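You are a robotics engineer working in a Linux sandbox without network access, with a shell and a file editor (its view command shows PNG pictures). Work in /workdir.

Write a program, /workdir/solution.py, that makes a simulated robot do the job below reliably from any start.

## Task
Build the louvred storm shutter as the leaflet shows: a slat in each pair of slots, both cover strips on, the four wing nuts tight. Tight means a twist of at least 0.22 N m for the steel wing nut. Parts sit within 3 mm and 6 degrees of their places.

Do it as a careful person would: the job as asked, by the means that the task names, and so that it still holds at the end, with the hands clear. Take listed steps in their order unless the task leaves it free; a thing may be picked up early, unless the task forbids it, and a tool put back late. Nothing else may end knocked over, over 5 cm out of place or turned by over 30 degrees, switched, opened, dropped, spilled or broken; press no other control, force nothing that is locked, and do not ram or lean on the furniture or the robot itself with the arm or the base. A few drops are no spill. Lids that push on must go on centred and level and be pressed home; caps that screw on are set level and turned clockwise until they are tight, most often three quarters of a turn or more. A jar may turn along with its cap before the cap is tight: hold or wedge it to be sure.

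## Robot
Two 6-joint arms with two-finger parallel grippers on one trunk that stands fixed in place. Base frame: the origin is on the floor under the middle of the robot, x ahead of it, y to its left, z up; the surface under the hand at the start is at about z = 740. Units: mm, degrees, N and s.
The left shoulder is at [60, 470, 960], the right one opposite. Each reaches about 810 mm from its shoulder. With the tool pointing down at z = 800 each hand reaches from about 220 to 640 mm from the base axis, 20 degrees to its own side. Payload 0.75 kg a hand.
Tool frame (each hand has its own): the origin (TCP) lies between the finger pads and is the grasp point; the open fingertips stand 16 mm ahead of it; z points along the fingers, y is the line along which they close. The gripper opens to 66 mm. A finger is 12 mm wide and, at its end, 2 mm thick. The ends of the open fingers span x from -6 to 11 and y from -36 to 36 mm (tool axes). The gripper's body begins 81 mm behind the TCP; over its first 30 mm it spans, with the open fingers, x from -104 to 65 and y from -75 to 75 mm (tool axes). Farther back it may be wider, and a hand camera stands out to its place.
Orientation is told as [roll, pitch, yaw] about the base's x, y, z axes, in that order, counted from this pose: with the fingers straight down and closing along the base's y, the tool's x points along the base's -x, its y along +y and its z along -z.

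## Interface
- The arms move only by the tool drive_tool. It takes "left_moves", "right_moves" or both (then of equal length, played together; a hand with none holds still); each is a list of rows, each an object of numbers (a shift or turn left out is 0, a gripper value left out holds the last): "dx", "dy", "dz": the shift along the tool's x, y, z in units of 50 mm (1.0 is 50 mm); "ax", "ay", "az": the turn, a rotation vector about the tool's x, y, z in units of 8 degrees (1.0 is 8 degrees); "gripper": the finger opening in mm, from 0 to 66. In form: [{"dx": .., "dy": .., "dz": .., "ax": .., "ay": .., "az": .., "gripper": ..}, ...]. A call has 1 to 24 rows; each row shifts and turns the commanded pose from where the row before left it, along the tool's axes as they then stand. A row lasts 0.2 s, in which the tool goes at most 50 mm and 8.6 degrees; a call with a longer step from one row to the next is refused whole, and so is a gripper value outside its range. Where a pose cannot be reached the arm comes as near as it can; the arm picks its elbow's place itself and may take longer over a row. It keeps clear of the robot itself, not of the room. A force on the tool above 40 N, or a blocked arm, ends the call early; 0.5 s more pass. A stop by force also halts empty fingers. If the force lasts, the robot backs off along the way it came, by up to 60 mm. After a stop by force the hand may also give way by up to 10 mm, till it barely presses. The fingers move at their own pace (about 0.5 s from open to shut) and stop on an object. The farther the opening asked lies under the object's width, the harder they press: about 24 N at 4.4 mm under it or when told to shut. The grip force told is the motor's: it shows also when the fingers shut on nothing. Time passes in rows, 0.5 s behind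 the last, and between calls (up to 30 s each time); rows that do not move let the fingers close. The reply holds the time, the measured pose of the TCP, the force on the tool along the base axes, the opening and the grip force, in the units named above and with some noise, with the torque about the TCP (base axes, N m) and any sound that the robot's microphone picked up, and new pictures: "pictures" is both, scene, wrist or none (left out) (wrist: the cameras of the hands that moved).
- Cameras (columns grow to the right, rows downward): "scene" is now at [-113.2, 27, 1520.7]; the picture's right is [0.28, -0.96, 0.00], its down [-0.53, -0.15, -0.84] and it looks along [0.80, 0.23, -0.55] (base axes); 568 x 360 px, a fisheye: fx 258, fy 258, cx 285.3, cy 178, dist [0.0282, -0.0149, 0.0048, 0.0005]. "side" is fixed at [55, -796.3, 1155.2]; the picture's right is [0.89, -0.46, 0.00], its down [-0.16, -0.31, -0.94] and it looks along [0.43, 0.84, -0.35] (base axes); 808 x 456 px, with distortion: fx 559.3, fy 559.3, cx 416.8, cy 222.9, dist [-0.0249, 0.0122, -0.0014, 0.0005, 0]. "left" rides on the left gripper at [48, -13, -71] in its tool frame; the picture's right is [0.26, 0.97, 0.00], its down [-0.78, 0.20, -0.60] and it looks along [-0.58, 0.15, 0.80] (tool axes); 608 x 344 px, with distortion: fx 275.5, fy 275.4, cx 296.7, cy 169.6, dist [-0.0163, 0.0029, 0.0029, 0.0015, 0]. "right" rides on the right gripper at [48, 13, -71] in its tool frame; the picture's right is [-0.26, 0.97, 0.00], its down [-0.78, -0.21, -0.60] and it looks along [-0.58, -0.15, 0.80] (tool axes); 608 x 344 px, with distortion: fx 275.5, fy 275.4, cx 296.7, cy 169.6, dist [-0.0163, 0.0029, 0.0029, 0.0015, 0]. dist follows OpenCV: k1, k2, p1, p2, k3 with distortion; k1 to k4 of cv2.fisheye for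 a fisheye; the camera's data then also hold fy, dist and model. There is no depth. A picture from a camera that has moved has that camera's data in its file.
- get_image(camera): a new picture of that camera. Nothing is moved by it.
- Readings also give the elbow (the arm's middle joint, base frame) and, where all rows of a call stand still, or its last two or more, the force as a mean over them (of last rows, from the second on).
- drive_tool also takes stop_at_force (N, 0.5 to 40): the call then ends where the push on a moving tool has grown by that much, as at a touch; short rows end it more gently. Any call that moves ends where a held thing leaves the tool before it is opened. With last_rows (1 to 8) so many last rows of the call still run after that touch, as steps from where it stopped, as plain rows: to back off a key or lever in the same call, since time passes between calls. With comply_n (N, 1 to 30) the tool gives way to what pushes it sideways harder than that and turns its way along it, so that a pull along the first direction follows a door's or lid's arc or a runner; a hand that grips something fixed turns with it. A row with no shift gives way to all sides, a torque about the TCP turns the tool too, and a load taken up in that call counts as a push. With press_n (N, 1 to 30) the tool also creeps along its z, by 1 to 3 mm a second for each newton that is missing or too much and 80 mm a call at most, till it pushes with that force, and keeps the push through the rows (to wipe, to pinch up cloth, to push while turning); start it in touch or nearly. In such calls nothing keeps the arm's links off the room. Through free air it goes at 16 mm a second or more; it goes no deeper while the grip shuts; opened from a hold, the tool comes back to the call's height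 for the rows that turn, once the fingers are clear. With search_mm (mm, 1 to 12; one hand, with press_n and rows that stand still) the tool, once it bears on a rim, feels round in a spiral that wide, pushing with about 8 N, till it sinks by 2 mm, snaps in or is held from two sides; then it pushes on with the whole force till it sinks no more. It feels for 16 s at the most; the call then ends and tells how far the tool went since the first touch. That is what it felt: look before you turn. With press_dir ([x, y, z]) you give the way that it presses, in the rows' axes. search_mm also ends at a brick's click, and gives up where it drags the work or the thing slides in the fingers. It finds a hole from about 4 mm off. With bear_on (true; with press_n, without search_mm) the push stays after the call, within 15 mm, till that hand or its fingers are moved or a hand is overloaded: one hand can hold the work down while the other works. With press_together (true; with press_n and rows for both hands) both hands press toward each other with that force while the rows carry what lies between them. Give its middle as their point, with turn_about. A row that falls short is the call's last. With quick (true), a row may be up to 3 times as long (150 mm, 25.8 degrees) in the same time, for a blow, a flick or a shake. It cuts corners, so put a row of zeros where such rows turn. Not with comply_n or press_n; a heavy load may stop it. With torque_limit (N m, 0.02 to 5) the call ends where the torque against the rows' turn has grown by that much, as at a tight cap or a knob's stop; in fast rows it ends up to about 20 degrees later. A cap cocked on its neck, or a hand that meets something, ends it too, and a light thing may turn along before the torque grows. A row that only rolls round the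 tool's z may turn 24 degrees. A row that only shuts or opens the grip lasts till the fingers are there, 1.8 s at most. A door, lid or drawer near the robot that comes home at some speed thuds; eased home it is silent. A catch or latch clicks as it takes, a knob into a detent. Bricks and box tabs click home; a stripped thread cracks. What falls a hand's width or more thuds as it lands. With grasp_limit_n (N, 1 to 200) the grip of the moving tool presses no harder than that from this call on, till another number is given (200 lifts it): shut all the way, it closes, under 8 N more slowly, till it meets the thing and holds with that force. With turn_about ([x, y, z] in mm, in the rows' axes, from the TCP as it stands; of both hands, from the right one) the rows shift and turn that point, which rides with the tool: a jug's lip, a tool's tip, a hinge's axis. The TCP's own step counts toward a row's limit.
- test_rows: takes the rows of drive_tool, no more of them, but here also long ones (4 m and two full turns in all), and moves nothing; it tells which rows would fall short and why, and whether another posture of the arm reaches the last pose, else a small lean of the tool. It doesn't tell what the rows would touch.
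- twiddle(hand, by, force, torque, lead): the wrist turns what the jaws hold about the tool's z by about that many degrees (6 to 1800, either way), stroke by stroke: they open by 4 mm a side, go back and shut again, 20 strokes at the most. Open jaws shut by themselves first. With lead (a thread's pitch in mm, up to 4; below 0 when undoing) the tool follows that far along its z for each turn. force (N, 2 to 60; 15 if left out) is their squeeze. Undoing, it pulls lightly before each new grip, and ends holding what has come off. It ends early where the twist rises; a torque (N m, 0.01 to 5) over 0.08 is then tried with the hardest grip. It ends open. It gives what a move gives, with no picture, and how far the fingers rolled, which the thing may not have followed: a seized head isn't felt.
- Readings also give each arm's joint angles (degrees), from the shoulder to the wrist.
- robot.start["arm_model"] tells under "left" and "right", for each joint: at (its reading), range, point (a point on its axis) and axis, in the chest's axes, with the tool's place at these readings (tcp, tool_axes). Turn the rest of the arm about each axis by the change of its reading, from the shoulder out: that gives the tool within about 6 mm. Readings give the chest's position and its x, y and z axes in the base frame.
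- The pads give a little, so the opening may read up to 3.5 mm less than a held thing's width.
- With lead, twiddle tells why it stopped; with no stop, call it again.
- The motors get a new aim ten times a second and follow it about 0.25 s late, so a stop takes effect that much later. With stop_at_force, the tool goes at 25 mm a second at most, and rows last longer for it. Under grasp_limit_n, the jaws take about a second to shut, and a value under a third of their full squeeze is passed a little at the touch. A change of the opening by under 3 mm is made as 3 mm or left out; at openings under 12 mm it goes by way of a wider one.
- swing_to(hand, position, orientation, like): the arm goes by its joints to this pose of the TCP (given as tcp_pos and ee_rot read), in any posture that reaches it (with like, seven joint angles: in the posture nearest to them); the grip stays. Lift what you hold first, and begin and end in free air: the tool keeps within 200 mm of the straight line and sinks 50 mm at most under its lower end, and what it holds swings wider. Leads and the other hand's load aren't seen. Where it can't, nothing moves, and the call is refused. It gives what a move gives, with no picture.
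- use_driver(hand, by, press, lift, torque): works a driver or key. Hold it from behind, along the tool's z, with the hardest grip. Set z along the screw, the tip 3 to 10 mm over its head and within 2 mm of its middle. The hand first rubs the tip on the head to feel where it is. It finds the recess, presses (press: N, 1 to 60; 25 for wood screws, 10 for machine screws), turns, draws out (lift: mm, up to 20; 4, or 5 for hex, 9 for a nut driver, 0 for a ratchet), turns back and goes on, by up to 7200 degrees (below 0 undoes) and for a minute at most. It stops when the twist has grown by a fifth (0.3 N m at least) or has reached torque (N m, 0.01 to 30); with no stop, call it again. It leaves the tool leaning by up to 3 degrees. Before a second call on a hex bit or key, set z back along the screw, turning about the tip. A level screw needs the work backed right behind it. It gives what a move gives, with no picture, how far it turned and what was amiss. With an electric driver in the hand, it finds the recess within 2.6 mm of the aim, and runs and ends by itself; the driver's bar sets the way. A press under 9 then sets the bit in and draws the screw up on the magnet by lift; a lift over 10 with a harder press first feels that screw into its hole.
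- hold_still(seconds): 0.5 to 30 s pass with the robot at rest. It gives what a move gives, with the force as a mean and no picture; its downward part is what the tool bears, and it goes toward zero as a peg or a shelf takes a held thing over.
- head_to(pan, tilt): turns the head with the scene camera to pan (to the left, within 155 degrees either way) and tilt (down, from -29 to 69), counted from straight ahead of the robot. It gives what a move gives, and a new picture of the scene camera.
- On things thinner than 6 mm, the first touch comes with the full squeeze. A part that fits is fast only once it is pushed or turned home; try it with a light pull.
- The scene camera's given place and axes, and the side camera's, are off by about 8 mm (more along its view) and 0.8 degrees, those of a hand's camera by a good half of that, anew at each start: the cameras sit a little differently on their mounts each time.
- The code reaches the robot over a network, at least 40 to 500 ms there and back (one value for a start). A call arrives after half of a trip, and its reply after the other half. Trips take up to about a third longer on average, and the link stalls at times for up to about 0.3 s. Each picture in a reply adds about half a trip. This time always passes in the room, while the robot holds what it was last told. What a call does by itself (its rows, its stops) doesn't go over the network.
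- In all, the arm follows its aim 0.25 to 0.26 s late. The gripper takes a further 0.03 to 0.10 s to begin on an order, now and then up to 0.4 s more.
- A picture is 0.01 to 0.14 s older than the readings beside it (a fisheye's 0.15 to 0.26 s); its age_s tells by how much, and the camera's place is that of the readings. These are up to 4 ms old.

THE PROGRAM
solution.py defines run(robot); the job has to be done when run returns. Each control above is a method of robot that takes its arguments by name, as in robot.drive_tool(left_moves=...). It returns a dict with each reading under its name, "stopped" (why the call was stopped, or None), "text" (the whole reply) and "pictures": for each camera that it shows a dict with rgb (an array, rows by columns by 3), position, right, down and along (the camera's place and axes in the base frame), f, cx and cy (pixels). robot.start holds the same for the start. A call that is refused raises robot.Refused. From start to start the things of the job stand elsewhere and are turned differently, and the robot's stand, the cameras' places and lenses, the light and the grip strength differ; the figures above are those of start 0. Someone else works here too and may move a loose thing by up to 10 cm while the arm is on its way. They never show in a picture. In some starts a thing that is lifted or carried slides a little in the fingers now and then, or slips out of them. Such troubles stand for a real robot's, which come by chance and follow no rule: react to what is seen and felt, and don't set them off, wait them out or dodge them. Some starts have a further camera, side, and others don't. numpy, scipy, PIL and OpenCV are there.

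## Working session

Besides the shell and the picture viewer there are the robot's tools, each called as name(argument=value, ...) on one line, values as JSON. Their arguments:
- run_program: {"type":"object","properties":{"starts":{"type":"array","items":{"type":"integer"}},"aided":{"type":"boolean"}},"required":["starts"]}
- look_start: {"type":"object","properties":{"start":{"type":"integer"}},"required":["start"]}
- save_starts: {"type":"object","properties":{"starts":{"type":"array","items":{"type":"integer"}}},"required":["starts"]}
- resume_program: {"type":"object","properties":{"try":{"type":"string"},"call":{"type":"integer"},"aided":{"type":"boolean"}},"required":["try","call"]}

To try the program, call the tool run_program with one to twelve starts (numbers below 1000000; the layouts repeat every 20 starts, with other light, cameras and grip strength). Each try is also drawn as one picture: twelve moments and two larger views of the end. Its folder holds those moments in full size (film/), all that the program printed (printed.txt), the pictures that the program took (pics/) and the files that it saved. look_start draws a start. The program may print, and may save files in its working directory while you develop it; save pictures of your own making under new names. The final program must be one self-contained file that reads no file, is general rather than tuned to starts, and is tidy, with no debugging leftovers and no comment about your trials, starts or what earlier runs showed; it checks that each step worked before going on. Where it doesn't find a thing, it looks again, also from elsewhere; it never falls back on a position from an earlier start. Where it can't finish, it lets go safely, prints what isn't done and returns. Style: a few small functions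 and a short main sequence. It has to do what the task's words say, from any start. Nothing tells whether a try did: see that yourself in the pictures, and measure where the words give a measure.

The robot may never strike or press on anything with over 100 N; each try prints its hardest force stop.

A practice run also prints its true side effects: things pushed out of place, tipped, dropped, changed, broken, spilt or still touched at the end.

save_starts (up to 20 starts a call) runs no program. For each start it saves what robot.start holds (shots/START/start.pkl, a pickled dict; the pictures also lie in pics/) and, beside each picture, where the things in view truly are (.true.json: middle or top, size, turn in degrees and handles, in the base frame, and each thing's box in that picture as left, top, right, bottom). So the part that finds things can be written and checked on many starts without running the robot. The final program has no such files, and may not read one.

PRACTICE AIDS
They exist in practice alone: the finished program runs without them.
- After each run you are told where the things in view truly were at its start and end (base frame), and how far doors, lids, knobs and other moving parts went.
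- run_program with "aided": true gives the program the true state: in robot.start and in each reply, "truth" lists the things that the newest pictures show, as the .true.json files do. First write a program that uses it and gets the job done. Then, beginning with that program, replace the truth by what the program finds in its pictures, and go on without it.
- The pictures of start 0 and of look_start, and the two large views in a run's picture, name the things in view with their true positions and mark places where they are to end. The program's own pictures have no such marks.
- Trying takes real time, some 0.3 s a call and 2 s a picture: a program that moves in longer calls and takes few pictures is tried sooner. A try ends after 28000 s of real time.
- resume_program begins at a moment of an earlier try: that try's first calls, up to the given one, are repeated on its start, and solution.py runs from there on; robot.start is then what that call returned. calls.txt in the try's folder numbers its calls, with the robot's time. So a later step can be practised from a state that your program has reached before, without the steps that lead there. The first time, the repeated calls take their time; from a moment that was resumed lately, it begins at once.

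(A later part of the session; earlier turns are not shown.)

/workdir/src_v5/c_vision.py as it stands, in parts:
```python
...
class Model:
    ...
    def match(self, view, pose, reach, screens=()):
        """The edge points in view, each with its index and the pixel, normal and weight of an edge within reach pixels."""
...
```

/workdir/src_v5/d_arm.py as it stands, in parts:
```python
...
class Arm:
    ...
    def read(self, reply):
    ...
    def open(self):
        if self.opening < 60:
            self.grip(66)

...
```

```bash
cd /workdir; cat > tws.py <<'EOF'
import re,glob,sys,numpy as np
for f in sorted(glob.glob(f'runs/{sys.argv[1]}_*/log.txt')):
    print('==',f.split('/')[1]); L=open(f).read().split('\n'); tw=[]; sw=[]
    for l in L+['']:
        if '  tw ' in l: tw.append(l); continue
        if tw:
            v=[[float(x) for x in re.findall(r'-?\d+\.?\d*',t)] for t in tw]; v=np.array(v)
            F=v[:,-3:]; print(f'   TW n={len(v)} arcleft={v[-1,1]:.0f} lead={v[-1,2]:.0f} open={v[-1,9]} grip={v[-1,10]} Mz={v[-1,11]} tw0={v[0,12]} tw={v[-1,12]} Fmax={np.linalg.norm(F[:,:2],axis=1).max():.0f} Fz={F[:,2].min():.0f}..{F[:,2].max():.0f} off={v[-1,3:6]}'); tw=[]
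        if '  swing' in l: sw.append(l); continue
        if 'STOP' in l and ('torque' in l or 'held thing' in l): continue
        if sw: print(f'   SPIN n={len(sw)} last:',re.sub(r' +',' ',sw[-1])[:110]); sw=[]
        m=re.match(r'\[(\d+)\] on stud .*\] (\S+) (\S+) \d+ (\S+)',l)
        if m: print(f'  [{m[1]}] z={m[2]} yaw={m[3]} sh={m[4]}')
        elif re.match(r'\[\d+\] (arc|wing|low|NO WING|FAILED fit_nut)',l): print('  ',re.sub(r' +',' ',l)[:120])
EOF
python tws.py 035 > /tmp/t.txt; awk '/start41/,/start46/' /tmp/t.txt | cut -c1-140
```

```text
== 035_start41
   [937] low [109.04 119.41 62.45]
  [953] z=61.97 yaw=170.37 sh=0.9
   [953] arc left 70 [-0. 0. -1.]
   SPIN n=10 last: [1031] swing 1 True [-0.85 1.97 0.93 -0.46 -0.56 -0.83] 20.4 32.2 0.69 [ 2.9 -1.8 4.7]
  [1041] z=54.39 yaw=166.84 sh=0.92
   [1041] wing left 20 [ 17. 0. 3. 0. -0. 180.] 3.5 0.51
   TW n=21 arcleft=16 lead=34 open=3.6 grip=33.1 Mz=0.33 tw0=0.22 tw=0.45 Fmax=9 Fz=-5..1 off=[ 1.02 -1.13  0.52]
   [1123] low [ 107.22 -120.5 61.16]
  [1138] z=61.99 yaw=38.41 sh=0.96
   [1138] arc right 28 [-0.07 0.65 -0.75]
   SPIN n=18 last: [1247] swing 16 True [-5.88 0.25 2.12 -1.22 -1.4 -1.12] 2.4 33.0 0.07 [-1.1 -1.5 4. ]
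  [1262] z=54.54 yaw=34.81 sh=0.93
   [1262] wing right 16 [ -14.43 0. 5.69 54.13 -0. -171.67] 3.5 8.47
   TW n=14 arcleft=12 lead=20 open=3.6 grip=32.9 Mz=0.2 tw0=0.19 tw=0.43 Fmax=23 Fz=-2..9 off=[2.13 0.02 1.46]
   [1361] low [-108.77 120.62 62.12]
  [1374] z=62.2 yaw=29.48 sh=0.95
   [1374] arc left 70 [-0. 0. -1.]
   SPIN n=9 last: [1443] swing 69 True [ 0.98 -0.72 -1.55 0.18 -0.04 -1.7 ] 13.6 33.0 -0.01 [-0.5 1.3 4.6]
  [1453] z=54.45 yaw=41.24 sh=0.95
   [1453] wing left 20 [17. 0. 3. 0. 0. 0.] 3.5 0.42
   TW n=13 arcleft=13 lead=12 open=3.4 grip=33.3 Mz=0.1 tw0=0.22 tw=0.45 Fmax=18 Fz=1..12 off=[-1.78  1.47  2.22]
   [1517] low [-107.27 -119.98 61.92]
  [1531] z=62.03 yaw=132.41 sh=0.97
   [1531] arc right 70 [-0. -0. -1.]
   SPIN n=8 last: [1596] swing 69 True [-0.29 -0.56 -0.23 0.54 -0.39 -0.62] 14.4 33.2 0.04 [-0.4 -0.4 3.4]
  [1606] z=55.01 yaw=142.95 sh=0.96
   [1606] wing right 20 [-17. 0. 3. 0. 0. -0.] 3.5 0.44
   TW n=5 arcleft=15 lead=0 open=3.6 grip=33.2 Mz=0.38 tw0=0.28 tw=0.46 Fmax=6 Fz=-0..1 off=[-0.25 -2.17  0.21]
== 035_start42
   [945] low [108.08 118.18 62.48]
  [967] z=62.04 yaw=138.58 sh=0.94
   [967] arc left 16 [ 0.72 -0.05 -0.69]
   SPIN n=44 last: [1229] swing 15 False [-1.55 -1.09 0.44 -0.25 -0.06 -0.03] 13.0 29.9 0.05 [-3.8 1. 0.5]
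  [1240] z=57.72 yaw=103.03 sh=0.92
   [1240] NO WING WAY
   [1240] arc left 16 [ 0.72 -0.05 -0.69]
   SPIN n=24 last: [1404] swing 15 False [ 1.53 -0.73 1.69 0. 0.13 0.1 ] 13.9 32.3 0.09 [-4.3 2.7 1.2]
   [1406] arc left 16 [ 0.72 -0.05 -0.69]
   SPIN n=18 last: [1523] swing 6 True [-4.07 0.9 -0.97 -0.61 -0.44 -1.25] 2.6 31.7 0.07 [ 0.9 0.3 -3.4]
  [1533] z=55.26 yaw=155.09 sh=0.87
   [1533] wing left 12 [ 13.72 0. 6.32 64.51 -0. 168.04] 3.5 10.88
   TW n=22 arcleft=6 lead=32 open=3.8 grip=31.3 Mz=0.21 tw0=0.15 tw=0.36 Fmax=25 Fz=-1..10 off=[-1.04 -0.86  1.85]
   [1572] arc left 16 [ 0.72 -0.05 -0.69]
   SPIN n=5 last: [1609] swing 11 True [-2.33 0.42 1.9 0.8 -0.4 1.52] 12.2 32.3 0.06 [ 0.4 -0.4 3. ]
  [1622] z=54.88 yaw=144.94 sh=0.85
   [1622] wing left 9 [ 13.72 0. 6.32 64.51 -0. 168.04] 3.5 13.22
   TW n=18 arcleft=5 lead=28 open=3.5 grip=31.6 Mz=0.17 tw0=0.06 tw=0.38 Fmax=26 Fz=-2..9 off=[ 0.1  -0.49  1.85]
   [1650] arc left 16 [ 0.72 -0.05 -0.69]
   SPIN n=1 last: [1661] swing 9 True [-6.5 5.93 -1.68 -1.24 -0.58 0.25] 0.0 23.4 -0.04 [ 1.5 -1.7 0.5]
  [1671] z=54.75 yaw=149.91 sh=0.88
   [1671] wing left 12 [ 13.72 0. 6.32 64.51 -0. 168.04] 3.5 11.53
   TW n=19 arcleft=8 lead=30 open=3.5 grip=31.9 Mz=0.23 tw0=0.1 tw=0.39 Fmax=24 Fz=-0..9 off=[ 0.68 -0.68  0.62]
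   [1714] arc left 16 [ 0.72 -0.05 -0.69]
   SPIN n=1 last: [1728] swing 8 True [-5.73 2.69 -1.05 1.18 -0.66 0.67] 2.9 31.8 0.33 [-1.1 -0.1 4. ]
  [1740] z=55.12 yaw=149.15 sh=0.91
   [1740] wing left 12 [ 13.72 0. 6.32 64.51 -0. 168.04] 3.5 11.71
   TW n=22 arcleft=8 lead=36 open=3.5 grip=32.7 Mz=0.14 tw0=0.14 tw=0.35 Fmax=25 Fz=-1..10 off=[ 1.21 -0.22  1.35]
   [1778] arc left 16 [ 0.72 -0.05 -0.69]
   SPIN n=1 last: [1792] swing 9 True [-6.27 3.2 -0.88 0.59 -1.11 0.69] 3.5 31.7 0.28 [ 0.2 -0.1 3.2]
  [1805] z=54.57 yaw=149.37 sh=0.95
   [1805] wing left 12 [ 13.72 0. 6.32 64.51 -0. 168.04] 3.5 11.65
   TW n=18 arcleft=7 lead=26 open=3.8 grip=31.4 Mz=0.18 tw0=0.12 tw=0.37 Fmax=26 Fz=-3..8 off=[ 2.14 -1.73  1.09]
   [1841] FAILED fit_nut (108, 120) the wing nut does not get tight
  [1912] z=55.0 yaw=146.93 sh=0.83
   [1912] arc left 16 [ 0.72 -0.05 -0.69]
   SPIN n=2 last: [1938] swing 9 True [ 3.7 11.93 3.05 -0.97 0.57 -0.25] 0.0 24.9 -0.04 [ 4.5 -1.1 -0.3]
  [1950] z=54.91 yaw=150.72 sh=0.91
   [1950] wing left 12 [ 13.72 0. 6.32 64.51 -0. 168.04] 3.5 11.37
   TW n=21 arcleft=7 lead=32 open=3.8 grip=31.7 Mz=0.21 tw0=0.23 tw=0.39 Fmax=25 Fz=1..9 off=[-1.64 -0.37  0.58]
   [1997] arc left 16 [ 0.72 -0.05 -0.69]
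   SPIN n=3 last: [2026] swing 9 True [-3.22 9.87 -0.18 -1.37 -0.59 -0.44] 0.0 23.8 -0.01 [ 3.4 -1.3 0.6]
  [2038] z=55.03 yaw=150.34 sh=0.92
   [2038] wing left 12 [ 13.72 0. 6.32 64.51 -0. 168.04] 3.5 11.44
   TW n=24 arcleft=8 lead=40 open=3.5 grip=32.4 Mz=0.23 tw0=0.2 tw=0.44 Fmax=23 Fz=-1..8 off=[-0.64  0.69  0.82]
   [2134] low [ 108.02 -120.27 61.92]
  [2147] z=61.82 yaw=30.36 sh=0.91
   [2147] arc right 27 [ 0.11 0.65 -0.75]
   SPIN n=20 last: [2251] swing 16 True [-1.61 0.96 -2.06 1.33 -0.19 0.56] 13.0 32.2 -0.04 [-2.4 -1.1 4.6]
  [2262] z=54.98 yaw=40.22 sh=0.88
   [2262] wing right 20 [-15.08 0. 5.1 0. -28. -0. ] 3.5 4.55
   TW n=25 arcleft=15 lead=40 open=3.8 grip=31.6 Mz=0.32 tw0=0.16 tw=0.46 Fmax=15 Fz=-5..5 off=[ 0.83 -1.29  0.6 ]
   [2353] low [-105.92 121.26 63.38]
   [2365] low [-105.57 121.5 63.25]
  [2379] z=62.08 yaw=60.1 sh=0.82
   [2379] arc left 70 [-0. 0. -1.]
   SPIN n=9 last: [2452] swing 12 True [ 0.48 0.17 -0.43 -0.52 0.08 1.58] 13.6 32.0 -0.06 [-1.3 1.6 0.6]
  [2462] z=55.22 yaw=30.45 sh=0.99
   [2462] wing left 20 [-17. 0. 3. 0. 0. -0.] 3.5 0.56
   TW n=9 arcleft=14 lead=6 open=3.2 grip=32.5 Mz=0.21 tw0=0.12 tw=0.48 Fmax=19 Fz=-8..-1 off=[ 1.52 -0.79  2.59]
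   [2517] low [-107.87 -119.93 62.47]
  [2531] z=61.96 yaw=111.16 sh=0.88
   [2531] arc right 70 [-0. -0. -1.]
   SPIN n=10 last: [2609] swing 11 True [ 3.65 0.82 -0.93 -0.39 0.06 -1.63] 13.6 32.2 -0.09 [0.1 0.4 2.3]
  [2619] z=54.69 yaw=127.69 sh=0.91
   [2619] wing right 20 [-17. 0. 3. 0. 0. -0.] 3.5 0.36
   TW n=9 arcleft=14 lead=6 open=3.2 grip=32.0 Mz=0.24 tw0=0.23 tw=0.49 Fmax=17 Fz=-1..1 off=[ 0.47 -1.38  0.61]
== 035_start43
   [1121] low [107.81 119.56 62.95]
  [1137] z=62.52 yaw=160.75 sh=0.95
   [1137] arc left 70 [-0. 0. -1.]
   SPIN n=9 last: [1201] swing 2 True [-2.55 3.14 0.85 -0.92 -0.47 -0.05] 27.4 20.3 0.51 [-10.1 6.1 3. ]
  [1214] z=54.96 yaw=159.13 sh=0.94
   [1214] wing left 20 [ 17. 0. 3. 0. -0. 180.] 3.5 0.79
   TW n=28 arcleft=15 lead=46 open=4.1 grip=31.1 Mz=0.27 tw0=0.26 tw=0.38 Fmax=20 Fz=0..7 off=[-1.55 -2.16  0.6 ]
   [1260] arc left 70 [-0. 0. -1.]
   SPIN n=1 last: [1267] swing 1 True [ 0.99 -0.35 0.7 0.16 0.41 -1.12] 15.2 25.0 -0.05 [ 0.7 -0.3 2.3]
  [1279] z=54.65 yaw=141.67 sh=0.94
   [1279] wing left 20 [ 17. 0. 3. 0. -0. 180.] 3.5 0.85
   TW n=18 arcleft=15 lead=26 open=4.4 grip=30.9 Mz=0.31 tw0=0.2 tw=0.43 Fmax=24 Fz=-0..9 off=[-2.28 -1.92  1.73]
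   [1344] low [ 108.74 -120.94 62.22]
  [1360] z=61.86 yaw=39.25 sh=0.96
   [1360] arc right 34 [-0.14 0.57 -0.81]
   SPIN n=16 last: [1459] swing 5 True [ 0.76 0.3 -0.05 0.09 0.12 -0.44] 14.1 30.9 -0.03 [ 0.1 -0.4 -2.5]
  [1471] z=54.72 yaw=110.32 sh=0.89
   [1471] wing left 3 [ 12.95 0. 7. 74.64 -0. 163.79] 3.5 22.37
   TW n=4 arcleft=0 lead=2 open=3.3 grip=31.3 Mz=0.3 tw0=0.18 tw=0.44 Fmax=11 Fz=0..2 off=[-0.74 -0.18  0.49]
   [1567] low [-108.36 120.18 61.63]
  [1581] z=62.07 yaw=29.87 sh=0.94
   [1581] arc left 70 [-0. 0. -1.]
   SPIN n=10 last: [1651] swing 20 True [ 1.06 0.4 -0.31 -0.02 -0.03 -1.45] 14.1 31.0 -0.01 [-1.1 2.3 5.3]
  [1661] z=54.4 yaw=1.54 sh=0.92
   [1661] wing left 20 [17. 0. 3. 0. 0. 0.] 3.5 0.32
   TW n=19 arcleft=5 lead=8 open=2.6 grip=30.9 Mz=0.04 tw0=0.19 tw=0.16 Fmax=9 Fz=-7..5 off=[-1.15  9.93  2.04]
   [1691] arc left 70 [-0. 0. -1.]
   SPIN n=2 last: [1699] swing 1 True [ 0.41 0.95 0.6 -0.1 0.19 -0.17] 36.3 30.1 -0.14 [-0.3 -1.4 -0.5]
  [1709] z=54.63 yaw=172.19 sh=0.91
   [1709] wing left 20 [17. 0. 3. 0. 0. 0.] 3.5 0.32
   TW n=27 arcleft=5 lead=24 open=3.3 grip=31.1 Mz=0.05 tw0=0.13 tw=0.24 Fmax=17 Fz=-4..7 off=[-0.76 10.18  1.59]
   [1751] arc left 70 [-0. 0. -1.]
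   SPIN n=2 last: [1759] swing 2 True [ 6.86 -4.63 -3.17 0.78 1.53 0.24] 24.1 30.9 -0.1 [-0.2 -0.8 5. ]
  [1769] z=55.0 yaw=160.77 sh=0.92
   [1769] wing left 20 [-17. 0. 3. 0. -0. 180.] 3.5 0.32
   TW n=24 arcleft=12 lead=32 open=4.1 grip=31.5 Mz=0.18 tw0=0.13 tw=0.43 Fmax=14 Fz=-7..3 off=[0.4  3.81 1.81]
   [1845] low [-107.74 -120.68 61.06]
  [1859] z=62.31 yaw=130.32 sh=0.91
   [1859] arc right 70 [-0. -0. -1.]
   SPIN n=11 last: [1944] swing 13 True [-1.23 -0.78 -1.23 -0.02 0.14 -2.13] 13.7 30.4 0.0 [-0.5 0.5 1.6]
  [1954] z=54.76 yaw=132.19 sh=0.95
   [1954] wing right 20 [-17. 0. 3. 0. 0. -0.] 3.5 0.36
   TW n=10 arcleft=12 lead=4 open=4.1 grip=30.5 Mz=0.32 tw0=0.27 tw=0.47 Fmax=12 Fz=-7..-1 off=[ 0.94 -2.55  0.08]
== 035_start45
   [960] low [108.34 115.92 62.74]
   [991] low [108.11 118.48 61.69]
  [1010] z=62.13 yaw=130.58 sh=0.93
   [1010] arc left 35 [ 0.52 0.28 -0.81]
   SPIN n=13 last: [1086] swing 24 True [ 1.32 2.26 -1.51 0.86 -0.06 0.44] 14.0 23.3 -0.08 [-1.5 2.1 5. ]
  [1098] z=54.79 yaw=136.0 sh=0.92
   [1098] wing left 20 [ 15.08 0. 5.1 43.55 -0. 174.65] 3.5 4.36
   TW n=21 arcleft=12 lead=26 open=2.8 grip=23.2 Mz=0.11 tw0=0.18 tw=0.41 Fmax=28 Fz=1..11 off=[-1.47  1.19  3.71]
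   [1132] arc left 34 [ 0.44 0.23 -0.87]
   SPIN n=2 last: [1146] swing 2 True [ 1.48 1.14 3.28 -0.1 0.33 0.17] 35.2 21.6 -0.34 [-2.7 3.6 -1.6]
  [1160] z=54.87 yaw=108.11 sh=0.96
   [1160] wing left 9 [15.67 0. 4.54 0. 21. 0. ] 3.5 11.51
   TW n=10 arcleft=5 lead=12 open=4.2 grip=23.4 Mz=0.03 tw0=0.16 tw=0.46 Fmax=25 Fz=1..10 off=[1.48 0.59 1.57]
   [1233] low [ 107.79 -120.28 62.51]
  [1247] z=62.06 yaw=160.74 sh=0.93
   [1247] arc right 70 [-0. 0. -1.]
   SPIN n=8 last: [1313] swing 57 True [ 1.53 -1.83 0.52 0.02 -0.02 -0.07] 14.8 23.9 -0.06 [-1.1 -0.5 1.8]
  [1325] z=54.53 yaw=154.74 sh=0.94
   [1325] wing right 20 [ 17. 0. 3. 0. -0. 180.] 3.5 1.1
   TW n=8 arcleft=15 lead=6 open=4.2 grip=22.9 Mz=0.19 tw0=0.2 tw=0.46 Fmax=23 Fz=2..10 off=[-0.53 -2.53  0.13]
   [1395] low [-108.51 118.75 62.78]
  [1409] z=61.9 yaw=68.8 sh=0.82
   [1409] arc left 70 [-0. 0. -1.]
   SPIN n=8 last: [1487] swing 60 True [ 1.27 0.25 -0.3 0.18 0.12 1.49] 14.5 23.2 -0.06 [-0.2 -0.3 1.9]
  [1497] z=54.78 yaw=69.8 sh=0.98
   [1497] wing left 20 [ 17. 0. 3. 0. -0. 180.] 3.5 0.37
   TW n=9 arcleft=16 lead=10 open=3.5 grip=22.9 Mz=0.21 tw0=0.2 tw=0.44 Fmax=19 Fz=2..11 off=[-0.35 -1.64  1.99]
   [1551] low [-107.53 -119.79 62.09]
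  [1567] z=61.93 yaw=80.28 sh=0.91
   [1567] arc right 70 [-0. -0. -1.]
   SPIN n=11 last: [1635] swing 3 True [-1.41 -0.74 1.02 -0.07 0.02 -0.35] 37.0 22.7 -0.24 [-0.4 -2.1 2.7]
  [1645] z=54.81 yaw=96.05 sh=0.82
   [1645] wing right 20 [17. 0. 3. 0. 0. 0.] 3.5 0.33
   TW n=35 arcleft=3 lead=36 open=3.5 grip=22.9 Mz=0.01 tw0=0.19 tw=0.3 Fmax=18 Fz=-6..7 off=[-0.6   9.62  2.34]
   [1693] arc right 70 [-0. -0. -1.]
   SPIN n=1 last: [1700] swing 1 True [-3.85 4.11 2.68 -1.05 -0.78 -2.07] 26.8 14.9 0.47 [-3.2 -8.8 -0.9]
  [1712] z=54.91 yaw=82.79 sh=0.89
   [1712] wing right 20 [17. 0. 3. 0. 0. 0.] 3.5 0.32
   TW n=37 arcleft=6 lead=46 open=3.8 grip=23.0 Mz=-0.08 tw0=0.17 tw=0.29 Fmax=21 Fz=-6..2 off=[0.08 9.18 1.35]
   [1767] arc right 70 [-0. -0. -1.]
   SPIN n=2 last: [1780] swing 2 True [-3.68 3.74 1.07 -0.99 -0.48 -0.76] 23.2 22.4 0.18 [-0.8 -2.4 5.7]
  [1792] z=54.49 yaw=63.64 sh=0.8
   [1792] wing right 20 [17. 0. 3. 0. 0. 0.] 3.5 0.33
   TW n=28 arcleft=14 lead=44 open=3.8 grip=23.5 Mz=0.05 tw0=0.17 tw=0.44 Fmax=18 Fz=-2..5 off=[-0.92  3.23  0.31]
== 035_start46
```

```bash
cd /workdir; awk -F'[][]' '$2>=1661 && $2<1692' runs/035_start43/log.txt | cut -c1-130;  awk -F'[][]' '$2>=1645 && $2<1693' runs/035_start45/log.txt | cut -c1-130 | awk 'NR<5 || NR%3==0'; awk '/start46/,/start57/' /tmp/t.txt | cut -c1-130 | grep -v -E "arc|low" 
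```

```text
[1661] frame True [ 0.22 -0.36  0.68  0.01  0.04  0.05] 424 0.93 0.98
[1661] on stud [ -0.15   0.51  -7.67   0.35  -0.11 -28.33] 54.4 1.54 141 0.92 0.95
[1661] wing left 20 [17.  0.  3.  0.  0.  0.] 3.5 0.32
[1667] down [-0.38  1.06 -0.12 -0.24  0.07 -0.67] [ 0.2 -0.2  0.5]
[1669] grip wing nut left [ 0.68 -0.43 -0.13 -0.23  0.07 -0.47] 2.6 31.4 [-0.3  1.9  0.2]
[1670]   tw 19 0 [ 0.57  0.64 -0.21 -0.18  0.32 -1.17] 2.6 31.0 0.15 0.19 [-3.   2.   1.5]
[1671]   tw 18 0 [ 0.61  1.39 -0.1  -0.15  0.37 -1.27] 2.6 31.4 0.26 0.31 [-2.9  2.3  1.2]
[1672]   tw 17 0 [ 0.73  1.81  0.1  -0.13  0.42 -1.27] 3.0 31.2 0.3 0.4 [-5.4  5.   5. ]
[1673]   tw 16 0 [ 0.8   2.55  0.09 -0.01  0.37 -1.58] 3.0 31.4 0.25 0.31 [-4.2  3.2  3.6]
[1674]   tw 15 0 [ 0.48  3.28 -0.01 -0.    0.34 -1.48] 3.3 31.6 0.28 0.38 [-3.2  5.1  4.6]
[1675]   tw 14 0 [ 0.45  3.87  0.21 -0.07  0.51 -1.58] 3.7 30.5 0.26 0.35 [-3.5  4.6  5. ]
[1676]   tw 13 0 [ 0.01  4.5   1.02 -0.25  0.6  -1.78] 3.7 30.5 0.24 0.35 [-2.8  5.4  3.5]
[1677]   tw 12 0 [ 0.18  5.04  1.11 -0.34  0.48 -1.58] 4.1 31.3 0.22 0.27 [-0.3  2.6 -6.8]
[1678]   tw 12 2 [ 0.16  4.72  1.01 -0.35  0.48 -1.28] 4.1 31.1 0.15 0.25 [-0.7  5.1  0.4]
[1679]   tw 12 4 [ 0.07  4.75  1.11 -0.35  0.48 -1.28] 4.1 30.9 0.11 0.25 [-1.5  6.9  2.9]
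[1680]   tw 12 6 [-0.29  4.67  1.41 -0.45  0.49 -1.37] 3.7 30.9 0.16 0.33 [-1.8  8.2  2.4]
[1681]   tw 11 6 [-0.55  5.57  1.71 -0.4   0.57 -2.28] 3.7 31.1 0.17 0.31 [-1.2  6.9  3.6]
[1682]   tw 10 6 [-0.37  6.17  1.91 -0.39  0.56 -2.38] 3.7 31.0 0.15 0.25 [ 0.5  4.7 -5.7]
[1683]   tw 9 6 [ 0.08  6.84  1.91 -0.29  0.54 -2.38] 4.1 31.2 0.14 0.25 [ 1.7  5.  -6. ]
[1684]   tw 9 8 [-0.32  6.95  2.12 -0.48  0.65 -2.18] 3.7 31.0 0.07 0.26 [0.5 8.6 1. ]
[1685]   tw 8 8 [ 0.24  7.52  2.12 -0.65  0.67 -2.47] 3.7 31.2 0.14 0.26 [ 2.1  5.4 -6.4]
[1686]   tw 7 8 [-0.24  8.38  2.   -0.56  0.55 -2.38] 3.7 30.6 0.06 0.21 [ 4.9  5.7 -6.2]
[1687]   tw 6 8 [-0.52  9.03  2.07 -0.47  0.25 -2.48] 3.3 31.1 0.12 0.23 [ 7.3  3.  -5.1]
[1688]   tw 5 8 [-1.15  9.93  2.04 -0.49  0.06 -2.28] 2.6 30.9 0.04 0.16 [ 7.2  2.9 -6.2]
[1691] arc left 70 [-0.  0. -1.]
[1645] frame True [-0.46  0.12  0.11 -0.06 -0.01 -0.07] 557 0.89 0.89
[1645] on stud [-0.49  0.03 -7.11  0.31  0.2  15.77] 54.81 96.05 162 0.82 0.9
[1645] wing right 20 [17.  0.  3.  0.  0.  0.] 3.5 0.33
[1651] down [-0.11  0.52 -0.81 -0.17  0.06 -1.04] [ 1.  -0.1 -0.2]
[1656]   tw 19 0 [-0.35  1.39 -0.12 -0.08  0.06 -0.74] 2.8 22.9 0.12 0.19 [-3.1 -1.5  2.4]
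[1659]   tw 16 0 [ 0.02  3.42 -0.09 -0.33  0.24 -1.33] 3.5 23.7 0.2 0.3 [-4.6 -4.3  6.2]
[1662]   tw 15 4 [-0.16  3.93 -0.08 -0.36  0.25 -1.12] 3.8 23.2 0.16 0.33 [-7.7 -5.   7. ]
[1665]   tw 13 6 [-0.86  5.26  1.24 -0.51  0.41 -1.71] 3.5 23.0 0.09 0.26 [-7.7 -1.5  5.2]
[1668]   tw 11 8 [-0.92  5.8   2.14 -0.49  0.36 -1.61] 3.5 22.4 0.04 0.19 [-6.9  0.3  3.3]
[1671]   tw 10 12 [-1.36  5.81  2.28 -0.82  0.6  -1.59] 3.5 23.0 0.03 0.21 [-7.9 -0.1  0.7]
[1674]   tw 8 14 [-0.87  6.81  2.37 -0.91  0.47 -1.89] 3.8 22.7 0.02 0.23 [-9.   3.2 -5.3]
[1677]   tw 8 20 [-1.13  6.72  2.58 -1.1   0.49 -2.39] 3.8 23.3 0.03 0.26 [-9.7  2.2 -0.3]
[1680]   tw 7 24 [-1.23  7.42  2.41 -1.22  0.76 -3.17] 3.8 22.7 0.02 0.31 [-11.9   4.5  -6. ]
[1683]   tw 6 28 [-1.1   8.13  2.41 -1.37  0.7  -3.37] 3.8 23.4 -0.01 0.3 [-12.8   4.6   0.3]
[1686]   tw 5 32 [-1.18  8.51  2.61 -1.71  0.57 -3.86] 3.8 23.1 -0.02 0.3 [-12.4   6.6  -3.5]
[1689]   tw 4 36 [-1.1   8.93  2.34 -1.58 -0.08 -4.29] 3.5 23.1 0.0 0.32 [-9.9 13.3 -0.7]
== 035_start46
  [947] z=62.18 yaw=129.88 sh=0.84
   SPIN n=38 last: [1159] swing 16 True [1.73 0.05 1.11 0.32 0.2 0.38] 14.5 25.3 -0.13 [-0.6 1.9 4.7]
  [1170] z=54.99 yaw=135.61 sh=0.9
   [1170] wing left 9 [ 13.72 0. 6.32 64.51 -0. 168.04] 3.5 13.19
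   SPIN n=2 last: [1226] swing 18 True [ 0.16 -0.12 2.54 -1.3 -0.48 -2.57] 14.0 23.2 0.11 [0.1 0.6 3.3]
  [1239] z=54.51 yaw=129.19 sh=0.96
   [1239] wing left 9 [13.72 0. 6.32 0. 42. 0. ] 3.5 14.14
  [1316] z=61.89 yaw=159.5 sh=0.91
   SPIN n=8 last: [1378] swing 22 False [-1.29 -4.98 -9.94 0.77 -0.58 0.07] 0.0 19.5 0.02 [-3.9 -1.1 -0.3]
   [1380] FAILED fit_nut (108, -120) the right arm is stopped: stopped in row 12 (right hand): the arm was blocked; the com
  [1450] z=55.12 yaw=157.73 sh=0.92
   SPIN n=1 last: [1462] swing 52 True [-1.33 -1.8 -2.11 0.27 -0.28 0.81] 13.3 25.2 -0.05 [-3.9 -1.8 -2.4]
  [1473] z=54.71 yaw=158.92 sh=0.9
   [1473] wing right 20 [ 17. 0. 3. 0. -0. 180.] 3.5 3.14
  [1562] z=61.83 yaw=9.53 sh=0.88
   SPIN n=1 last: [1579] swing 69 False [ 4.41 -6.74 1.8 0.07 -0.1 -1.27] 2.5 24.9 0.03 [ 3.6 -2.1 0.8]
   [1581] FAILED fit_nut (-108, 120) the left arm is stopped: stopped in row 5 (left hand): the force on the tool passed it
  [1654] z=55.61 yaw=164.08 sh=0.4
  [1658] z=57.01 yaw=56.68 sh=0.4
  [1662] z=56.14 yaw=74.78 sh=0.35
   [1662] FAILED fit_nut (-108, 120) the wing nut does not show on its stud
   [1728] FAILED fit_nut (-108, 120) no wing nut is within reach
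  [1849] z=62.34 yaw=14.95 sh=0.93
   SPIN n=10 last: [1925] swing 29 True [ 0.02 0.67 -3.09 -0.14 0.26 -1.59] 13.3 25.0 -0.04 [0.3 0.8 2.1]
  [1938] z=54.57 yaw=0.28 sh=0.94
   [1938] wing left 20 [-17. 0. 3. 0. 0. -0.] 3.5 0.58
   [1960] FAILED fit_nut (-108, -120) no wing nut is within reach
   [2024] FAILED fit_nut (-108, -120) no wing nut is within reach
   [2086] FAILED fit_nut (-108, -120) no wing nut is within reach
   [2148] FAILED fit_nut (-108, -120) no wing nut is within reach
   [2148] FAILED fit_nut (-108, -120) no wing nut is within reach
   [2210] FAILED fit_nut (-108, -120) no wing nut is within reach
   [2272] FAILED fit_nut (-108, -120) no wing nut is within reach
   [2334] FAILED fit_nut (-108, -120) no wing nut is within reach
== 035_start52
  [940] z=62.35 yaw=151.31 sh=0.96
   SPIN n=12 last: [1034] swing 23 True [ 0.16 0.2 2.19 0.15 -0.13 1.03] 14.5 27.9 -0.06 [-1.3 0.8 -0.2]
  [1045] z=54.58 yaw=166.29 sh=0.98
   [1045] wing left 20 [ 17. 0. 3. 0. -0. 180.] 3.5 1.3
   SPIN n=2 last: [1101] swing 1 True [ 0.47 -0.02 0.87 -0.31 -0.02 -1.91] 36.1 28.1 -0.21 [-2.6 2.3 -3.2]
  [1115] z=54.81 yaw=129.35 sh=0.89
   [1115] wing left 20 [17. 0. 3. 0. 0. 0.] 3.5 1.76
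   SPIN n=2 last: [1157] swing 1 True [ 2.77 -0.12 4.17 -0.11 0.02 0.09] 33.4 28.5 -0.16 [-4. 2.3 -3.1]
  [1170] z=54.86 yaw=120.05 sh=0.89
   [1170] wing left 20 [17. 0. 3. 0. 0. 0.] 3.5 2.36
   SPIN n=2 last: [1217] swing 0 True [-4.78 8.17 -5.53 -1.99 -0.17 1.08] 11.7 26.1 0.05 [-15.1 10.7 7.1]
  [1228] z=54.76 yaw=120.27 sh=0.9
   [1228] wing left 20 [17. 0. 3. 0. 0. 0.] 3.5 2.34
   SPIN n=3 last: [1277] swing 1 True [-0.39 1.65 4.96 -0.65 0.08 -2.29] 33.0 27.3 -0.14 [-4. 2.2 0.3]
  [1288] z=54.95 yaw=116.6 sh=0.93
   [1288] wing left 20 [17. 0. 3. 0. 0. 0.] 3.5 2.77
   SPIN n=2 last: [1322] swing 1 True [-0.11 0.52 2.1 -0.28 0.11 -3.87] 31.2 27.9 0.26 [-2.4 2.1 -3.2]
  [1334] z=54.77 yaw=115.8 sh=0.92
   [1334] wing left 20 [17. 0. 3. 0. 0. 0.] 3.5 2.89
   [1363] FAILED fit_nut (108, 120) the wing nut does not get tight
  [1436] z=54.38 yaw=111.01 sh=0.85
   SPIN n=2 last: [1446] swing 0 True [-4.45 4.04 2.46 -0.61 0.13 -0.41] 23.8 27.8 -0.07 [-3.7 5. 0.1]
  [1457] z=54.91 yaw=109.44 sh=0.91
   [1457] wing left 20 [ 17. 0. 3. 0. -0. 180.] 3.5 4.46
  [1527] z=62.74 yaw=170.08 sh=0.93
   SPIN n=5 last: [1578] swing 46 False [-1.15 0.43 4.51 -0.12 0.16 0.12] 15.4 27.9 0.06 [-0.2 -1.8 0.4]
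   [1580] FAILED fit_nut (108, -120) the right arm is stopped: stopped in row 7 (right hand): the arm was blocked; the comm
  [1651] z=59.2 yaw=141.52 sh=0.77
   SPIN n=7 last: [1710] swing 41 True [-2.5 -1.27 2.64 0.69 -0.33 1.54] 14.5 27.6 -0.07 [2.2 1.9 4.9]
  [1721] z=54.9 yaw=163.92 sh=0.85
   [1721] wing right 12 [17. 0. 3. 0. 0. 0.] 3.5 9.12
  [1797] z=62.03 yaw=60.44 sh=0.94
   SPIN n=9 last: [1874] swing 67 True [ 1.14 -0.6 0.7 0.44 -0.41 -2.02] 14.7 25.2 -0.11 [ 0.4 -0.9 -0.4]
  [1884] z=54.75 yaw=46.33 sh=0.92
   [1884] wing left 20 [17. 0. 3. 0. 0. 0.] 3.5 0.33
  [1962] z=61.72 yaw=150.47 sh=0.89
   SPIN n=8 last: [2023] swing 65 True [ 1.51 -0.44 -0.15 -0.06 0.12 -0.36] 14.3 28.1 -0.11 [0.4 0.4 2.8]
  [2035] z=54.67 yaw=157.29 sh=0.9
   [2035] wing right 20 [17. 0. 3. 0. 0. 0.] 3.5 0.33
== 035_start53
== 035_start54
== 035_start57
```

```bash
cd /workdir; ls; wc -l src/*; cat src/a_base.py src/b_parts.py
```

```text
__pycache__
ana.py
build.py
crop.py
cropsk.py
dev.py
drv_all.py
ed.py
edit1.py
final.py
fits.pkl
head.txt
lib0.py
lint.py
ls_starts.py
mont.py
nutholds.pkl
nutholds2.pkl
o1.txt
o2.txt
pics
runs
shots
sol_full.py
solution.py
src
src_v0
src_v1
src_v2
src_v3
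src_v4
src_v5
start0
t1.py
t10.py
t11.py
t12.py
t13.py
t14.py
t15.py
t16.py
t17.py
t18.py
t19.py
t2.py
t20.py
t21.py
t22.py
t23.py
t24.py
t25.py
t26.py
t27.py
t28.py
t29.py
t3.py
t30.py
t31.py
t32.py
t33.py
t34.py
t35.py
t36.py
t37.py
t38.py
t39.py
t4.py
t40.py
t41.py
t42.py
t43.py
t44.py
t45.py
t46.py
t47.py
t48.py
t49.py
t5.py
t50.py
t6.py
t7.py
t8.py
t9.py
truth.py
tws.py
v
vis0.py
   87 src/a_base.py
   69 src/b_parts.py
  215 src/c_vision.py
  259 src/d_arm.py
  113 src/e_calib.py
  205 src/f_bench.py
  243 src/g_handling.py
  260 src/h_steps.py
   58 src/z_main.py
 1509 total
import copy
import functools
import itertools
from collections import namedtuple

import cv2
import numpy as np
from numpy.linalg import inv, norm
from scipy.optimize import least_squares


class Failed(Exception):
    """A step did not work."""


# ---------------------------------------------------------------- geometry

X, Y, Z = np.eye(3)


def shift(x=0.0, y=0.0, z=0.0):
    pose = np.eye(4)
    pose[:3, 3] = x, y, z
    return pose


def turn(vector):
    """The pose that turns by a rotation vector, in degrees."""
    pose = np.eye(4)
    pose[:3, :3] = cv2.Rodrigues(np.radians(np.asarray(vector, float)))[0]
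    return pose


def twist(six):
    return shift(*six[:3]) @ turn(six[3:])


def untwist(pose):
    """The shift and the rotation vector of a pose."""
    r = pose[:3, :3]
    sine = np.array([r[2, 1] - r[1, 2], r[0, 2] - r[2, 0], r[1, 0] - r[0, 1]]) / 2
    angle = np.arctan2(norm(sine), (np.trace(r) - 1) / 2)
    vector = sine / np.sinc(angle / np.pi) if angle < 3 else cv2.Rodrigues(r.copy())[0].ravel()
    return np.r_[pose[:3, 3], np.degrees(vector)]


def apply(pose, points):
    return np.asarray(points, float) @ pose[:3, :3].T + pose[:3, 3]


def between(a, b, part):
    return a @ twist(untwist(inv(a) @ b) * part)


def unit(vectors):
    return vectors / (norm(vectors, axis=-1, keepdims=True) + 1e-9)


def heading(vector):
    return np.degrees(np.arctan2(vector[1], vector[0]))


def wrap(angle, period=360):
    return (angle + period / 2) % period - period / 2


def grid(low, high, step):
    axes = [np.linspace(a, b, int(np.ceil((b - a) / step)) + 1) for a, b in zip(low, high)]
    return np.stack(np.meshgrid(*axes, indexing="ij"), -1).reshape(-1, len(axes))


def cloud(boxes, step=16):
    return np.concatenate([grid(low, high, step) for low, high in boxes])


def gap(points, things):
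    """The least distance from points to things, each a pose and its boxes (low corner, high corner)."""
    least = np.inf
    for pose, boxes in things:
        local = apply(inv(pose), points)
        for low, high in boxes:
            least = min(least, np.square(np.maximum(low - local, local - high).clip(0)).sum(1).min())
    return np.sqrt(least)


DOWN = turn(180 * Y)
RANDOM = np.random.default_rng(0)


# ---------------------------------------------------------------- the parts
# The world's origin lies on the table under the middle of the shutter frame: x ahead, y to the left, z up.

TABLE = 740
FRAME_TOP = 43.3
FRAME_BARS = [((90, -184, 0), (126, 184, FRAME_TOP)), ((-126, -184, 0), (-90, 184, FRAME_TOP)),
              ((-126, 158, 0), (126, 184, FRAME_TOP)), ((-126, -184, 0), (126, -158, FRAME_TOP))]
NUT_HALF = np.array([((3.5, -5, 0), (7, 5, 12)), ((-5, 3.5, 0), (5, 7, 12)), ((7, -2, 8), (19, 2, 13)), ((14, -2, 13), (18, 2, 19))])
NUT_BOXES = [*NUT_HALF, *np.sort(NUT_HALF * (-1, -1, 1), axis=1)]
SLOTS = [126 - 36 * i for i in range(8)]
STRIP_TOP, STUD_TOP = 55.3, 63.5
STRIPS = (108, -108)
STUDS = [(x, y) for x in STRIPS for y in (120, -120)]
LEAFLET_BOXES = [((0.46 * z - 8, -216, z), (210, 216, z + 35)) for z in range(0, 280, 35)]
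BEHIND_THE_FRAME = (shift(185) @ turn(25 * Y), [((0, -280, 0), (200, 280, 320))])
TEAL, WHITE, YELLOW, STEEL = (-1, 0.6, 0.4), (0.3, 0.3, 0.4), (0.5, 0.5, -1), (-0.5, 0, 1)


def frame_edges():
    top, edges = FRAME_TOP, []
    for s in (1, -1):
        edges += [((126 * s, -184, top), (126 * s, 184, top), Z, s * X), ((-126, 184 * s, top), (126, 184 * s, top), Z, s * Y),
                  ((126 * s, -140, 0), (126 * s, 140, 0), -Z, s * X), ((-80, 184 * s, 0), (80, 184 * s, 0), -Z, s * Y),
                  ((-90, 158.1 * s, top), (90, 158.1 * s, top), Z, -s * Y), ((-90, 158.1 * s, 0), (90, 158.1 * s, 0), -Z, -s * Y),
                  ((90 * s, -158, 0), (90 * s, 158, 0), -Z, -s * X)]
        tooth = 158
        for y in SLOTS:
            left, right = y - 12.7, y - 25.6
            edges += [((90 * s, tooth, top), (90 * s, left, top), Z, -s * X),
                      ((100.2 * s, left, top), (100.2 * s, right, top), Z, -s * X),
                      ((90 * s, left, top), (100.2 * s, left, top), Z, -Y)]
            tooth = right
    return edges


def box_edges(low, high):
    edges = []
    for axis in range(3):
        i, j = (axis + 1) % 3, (axis + 2) % 3
        for side_i, side_j in ((1, 1), (1, -1), (-1, 1), (-1, -1)):
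            first, second = side_i * np.eye(3)[i], side_j * np.eye(3)[j]
            start = np.where(first + second > 0, high, low)
            edges.append((start, np.where(np.eye(3)[axis], high, start), first, second))
    return edges


def ring_edges(middle, radius, angles=range(0, 360, 30)):
    """The rim of a level disc or, with a radius below zero, of a hole."""
    rays = [turn(angle * Z)[:3, :2].T for angle in angles]
    return [(middle + radius * out - along, middle + radius * out + along, Z, out) for out, along in rays]


def strip_edges():
    return box_edges((-184, -18, 0), (184, 18, 12)) + ring_edges(12 * Z + 120 * X, -4.6) + ring_edges(12 * Z - 120 * X, -4.6)


def nut_edges():
    flanks = [a + b for a in (0, 180) for b in range(30, 151, 20)]
    edges = ring_edges(12 * Z, -4.15) + ring_edges(12 * Z, 7.2, flanks) + [(a, b, -up, out) for a, b, up, out in ring_edges(0 * Z, 8.6, flanks)]
    for angle in flanks:
        out, before, after = (turn((angle + by) * Z)[:3, 0] for by in (0, -15, 15))
        edges += [(8.6 * out + Z, 7.3 * out + 11 * Z, before + 0.13 * Z, after + 0.13 * Z)]
    for s in (1, -1):
        wing = np.array([(7.3, 0, 12.7), (11, 0, 17.5), (16.5, 0, 20), (19.3, 0, 17.5), (19, 0, 13.5), (11, 0, 4.3)]) * (s, 1, 1)
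        edges += [(a + 1.75 * out, b + 1.75 * out, np.cross(b - a, s * Y), out) for a, b in zip(wing, wing[1:]) for out in (Y, -Y)]
        edges += [(wing[3] - 2 * Y, wing[3] + 2 * Y, Z + s * X, s * X)]
    return edges
```

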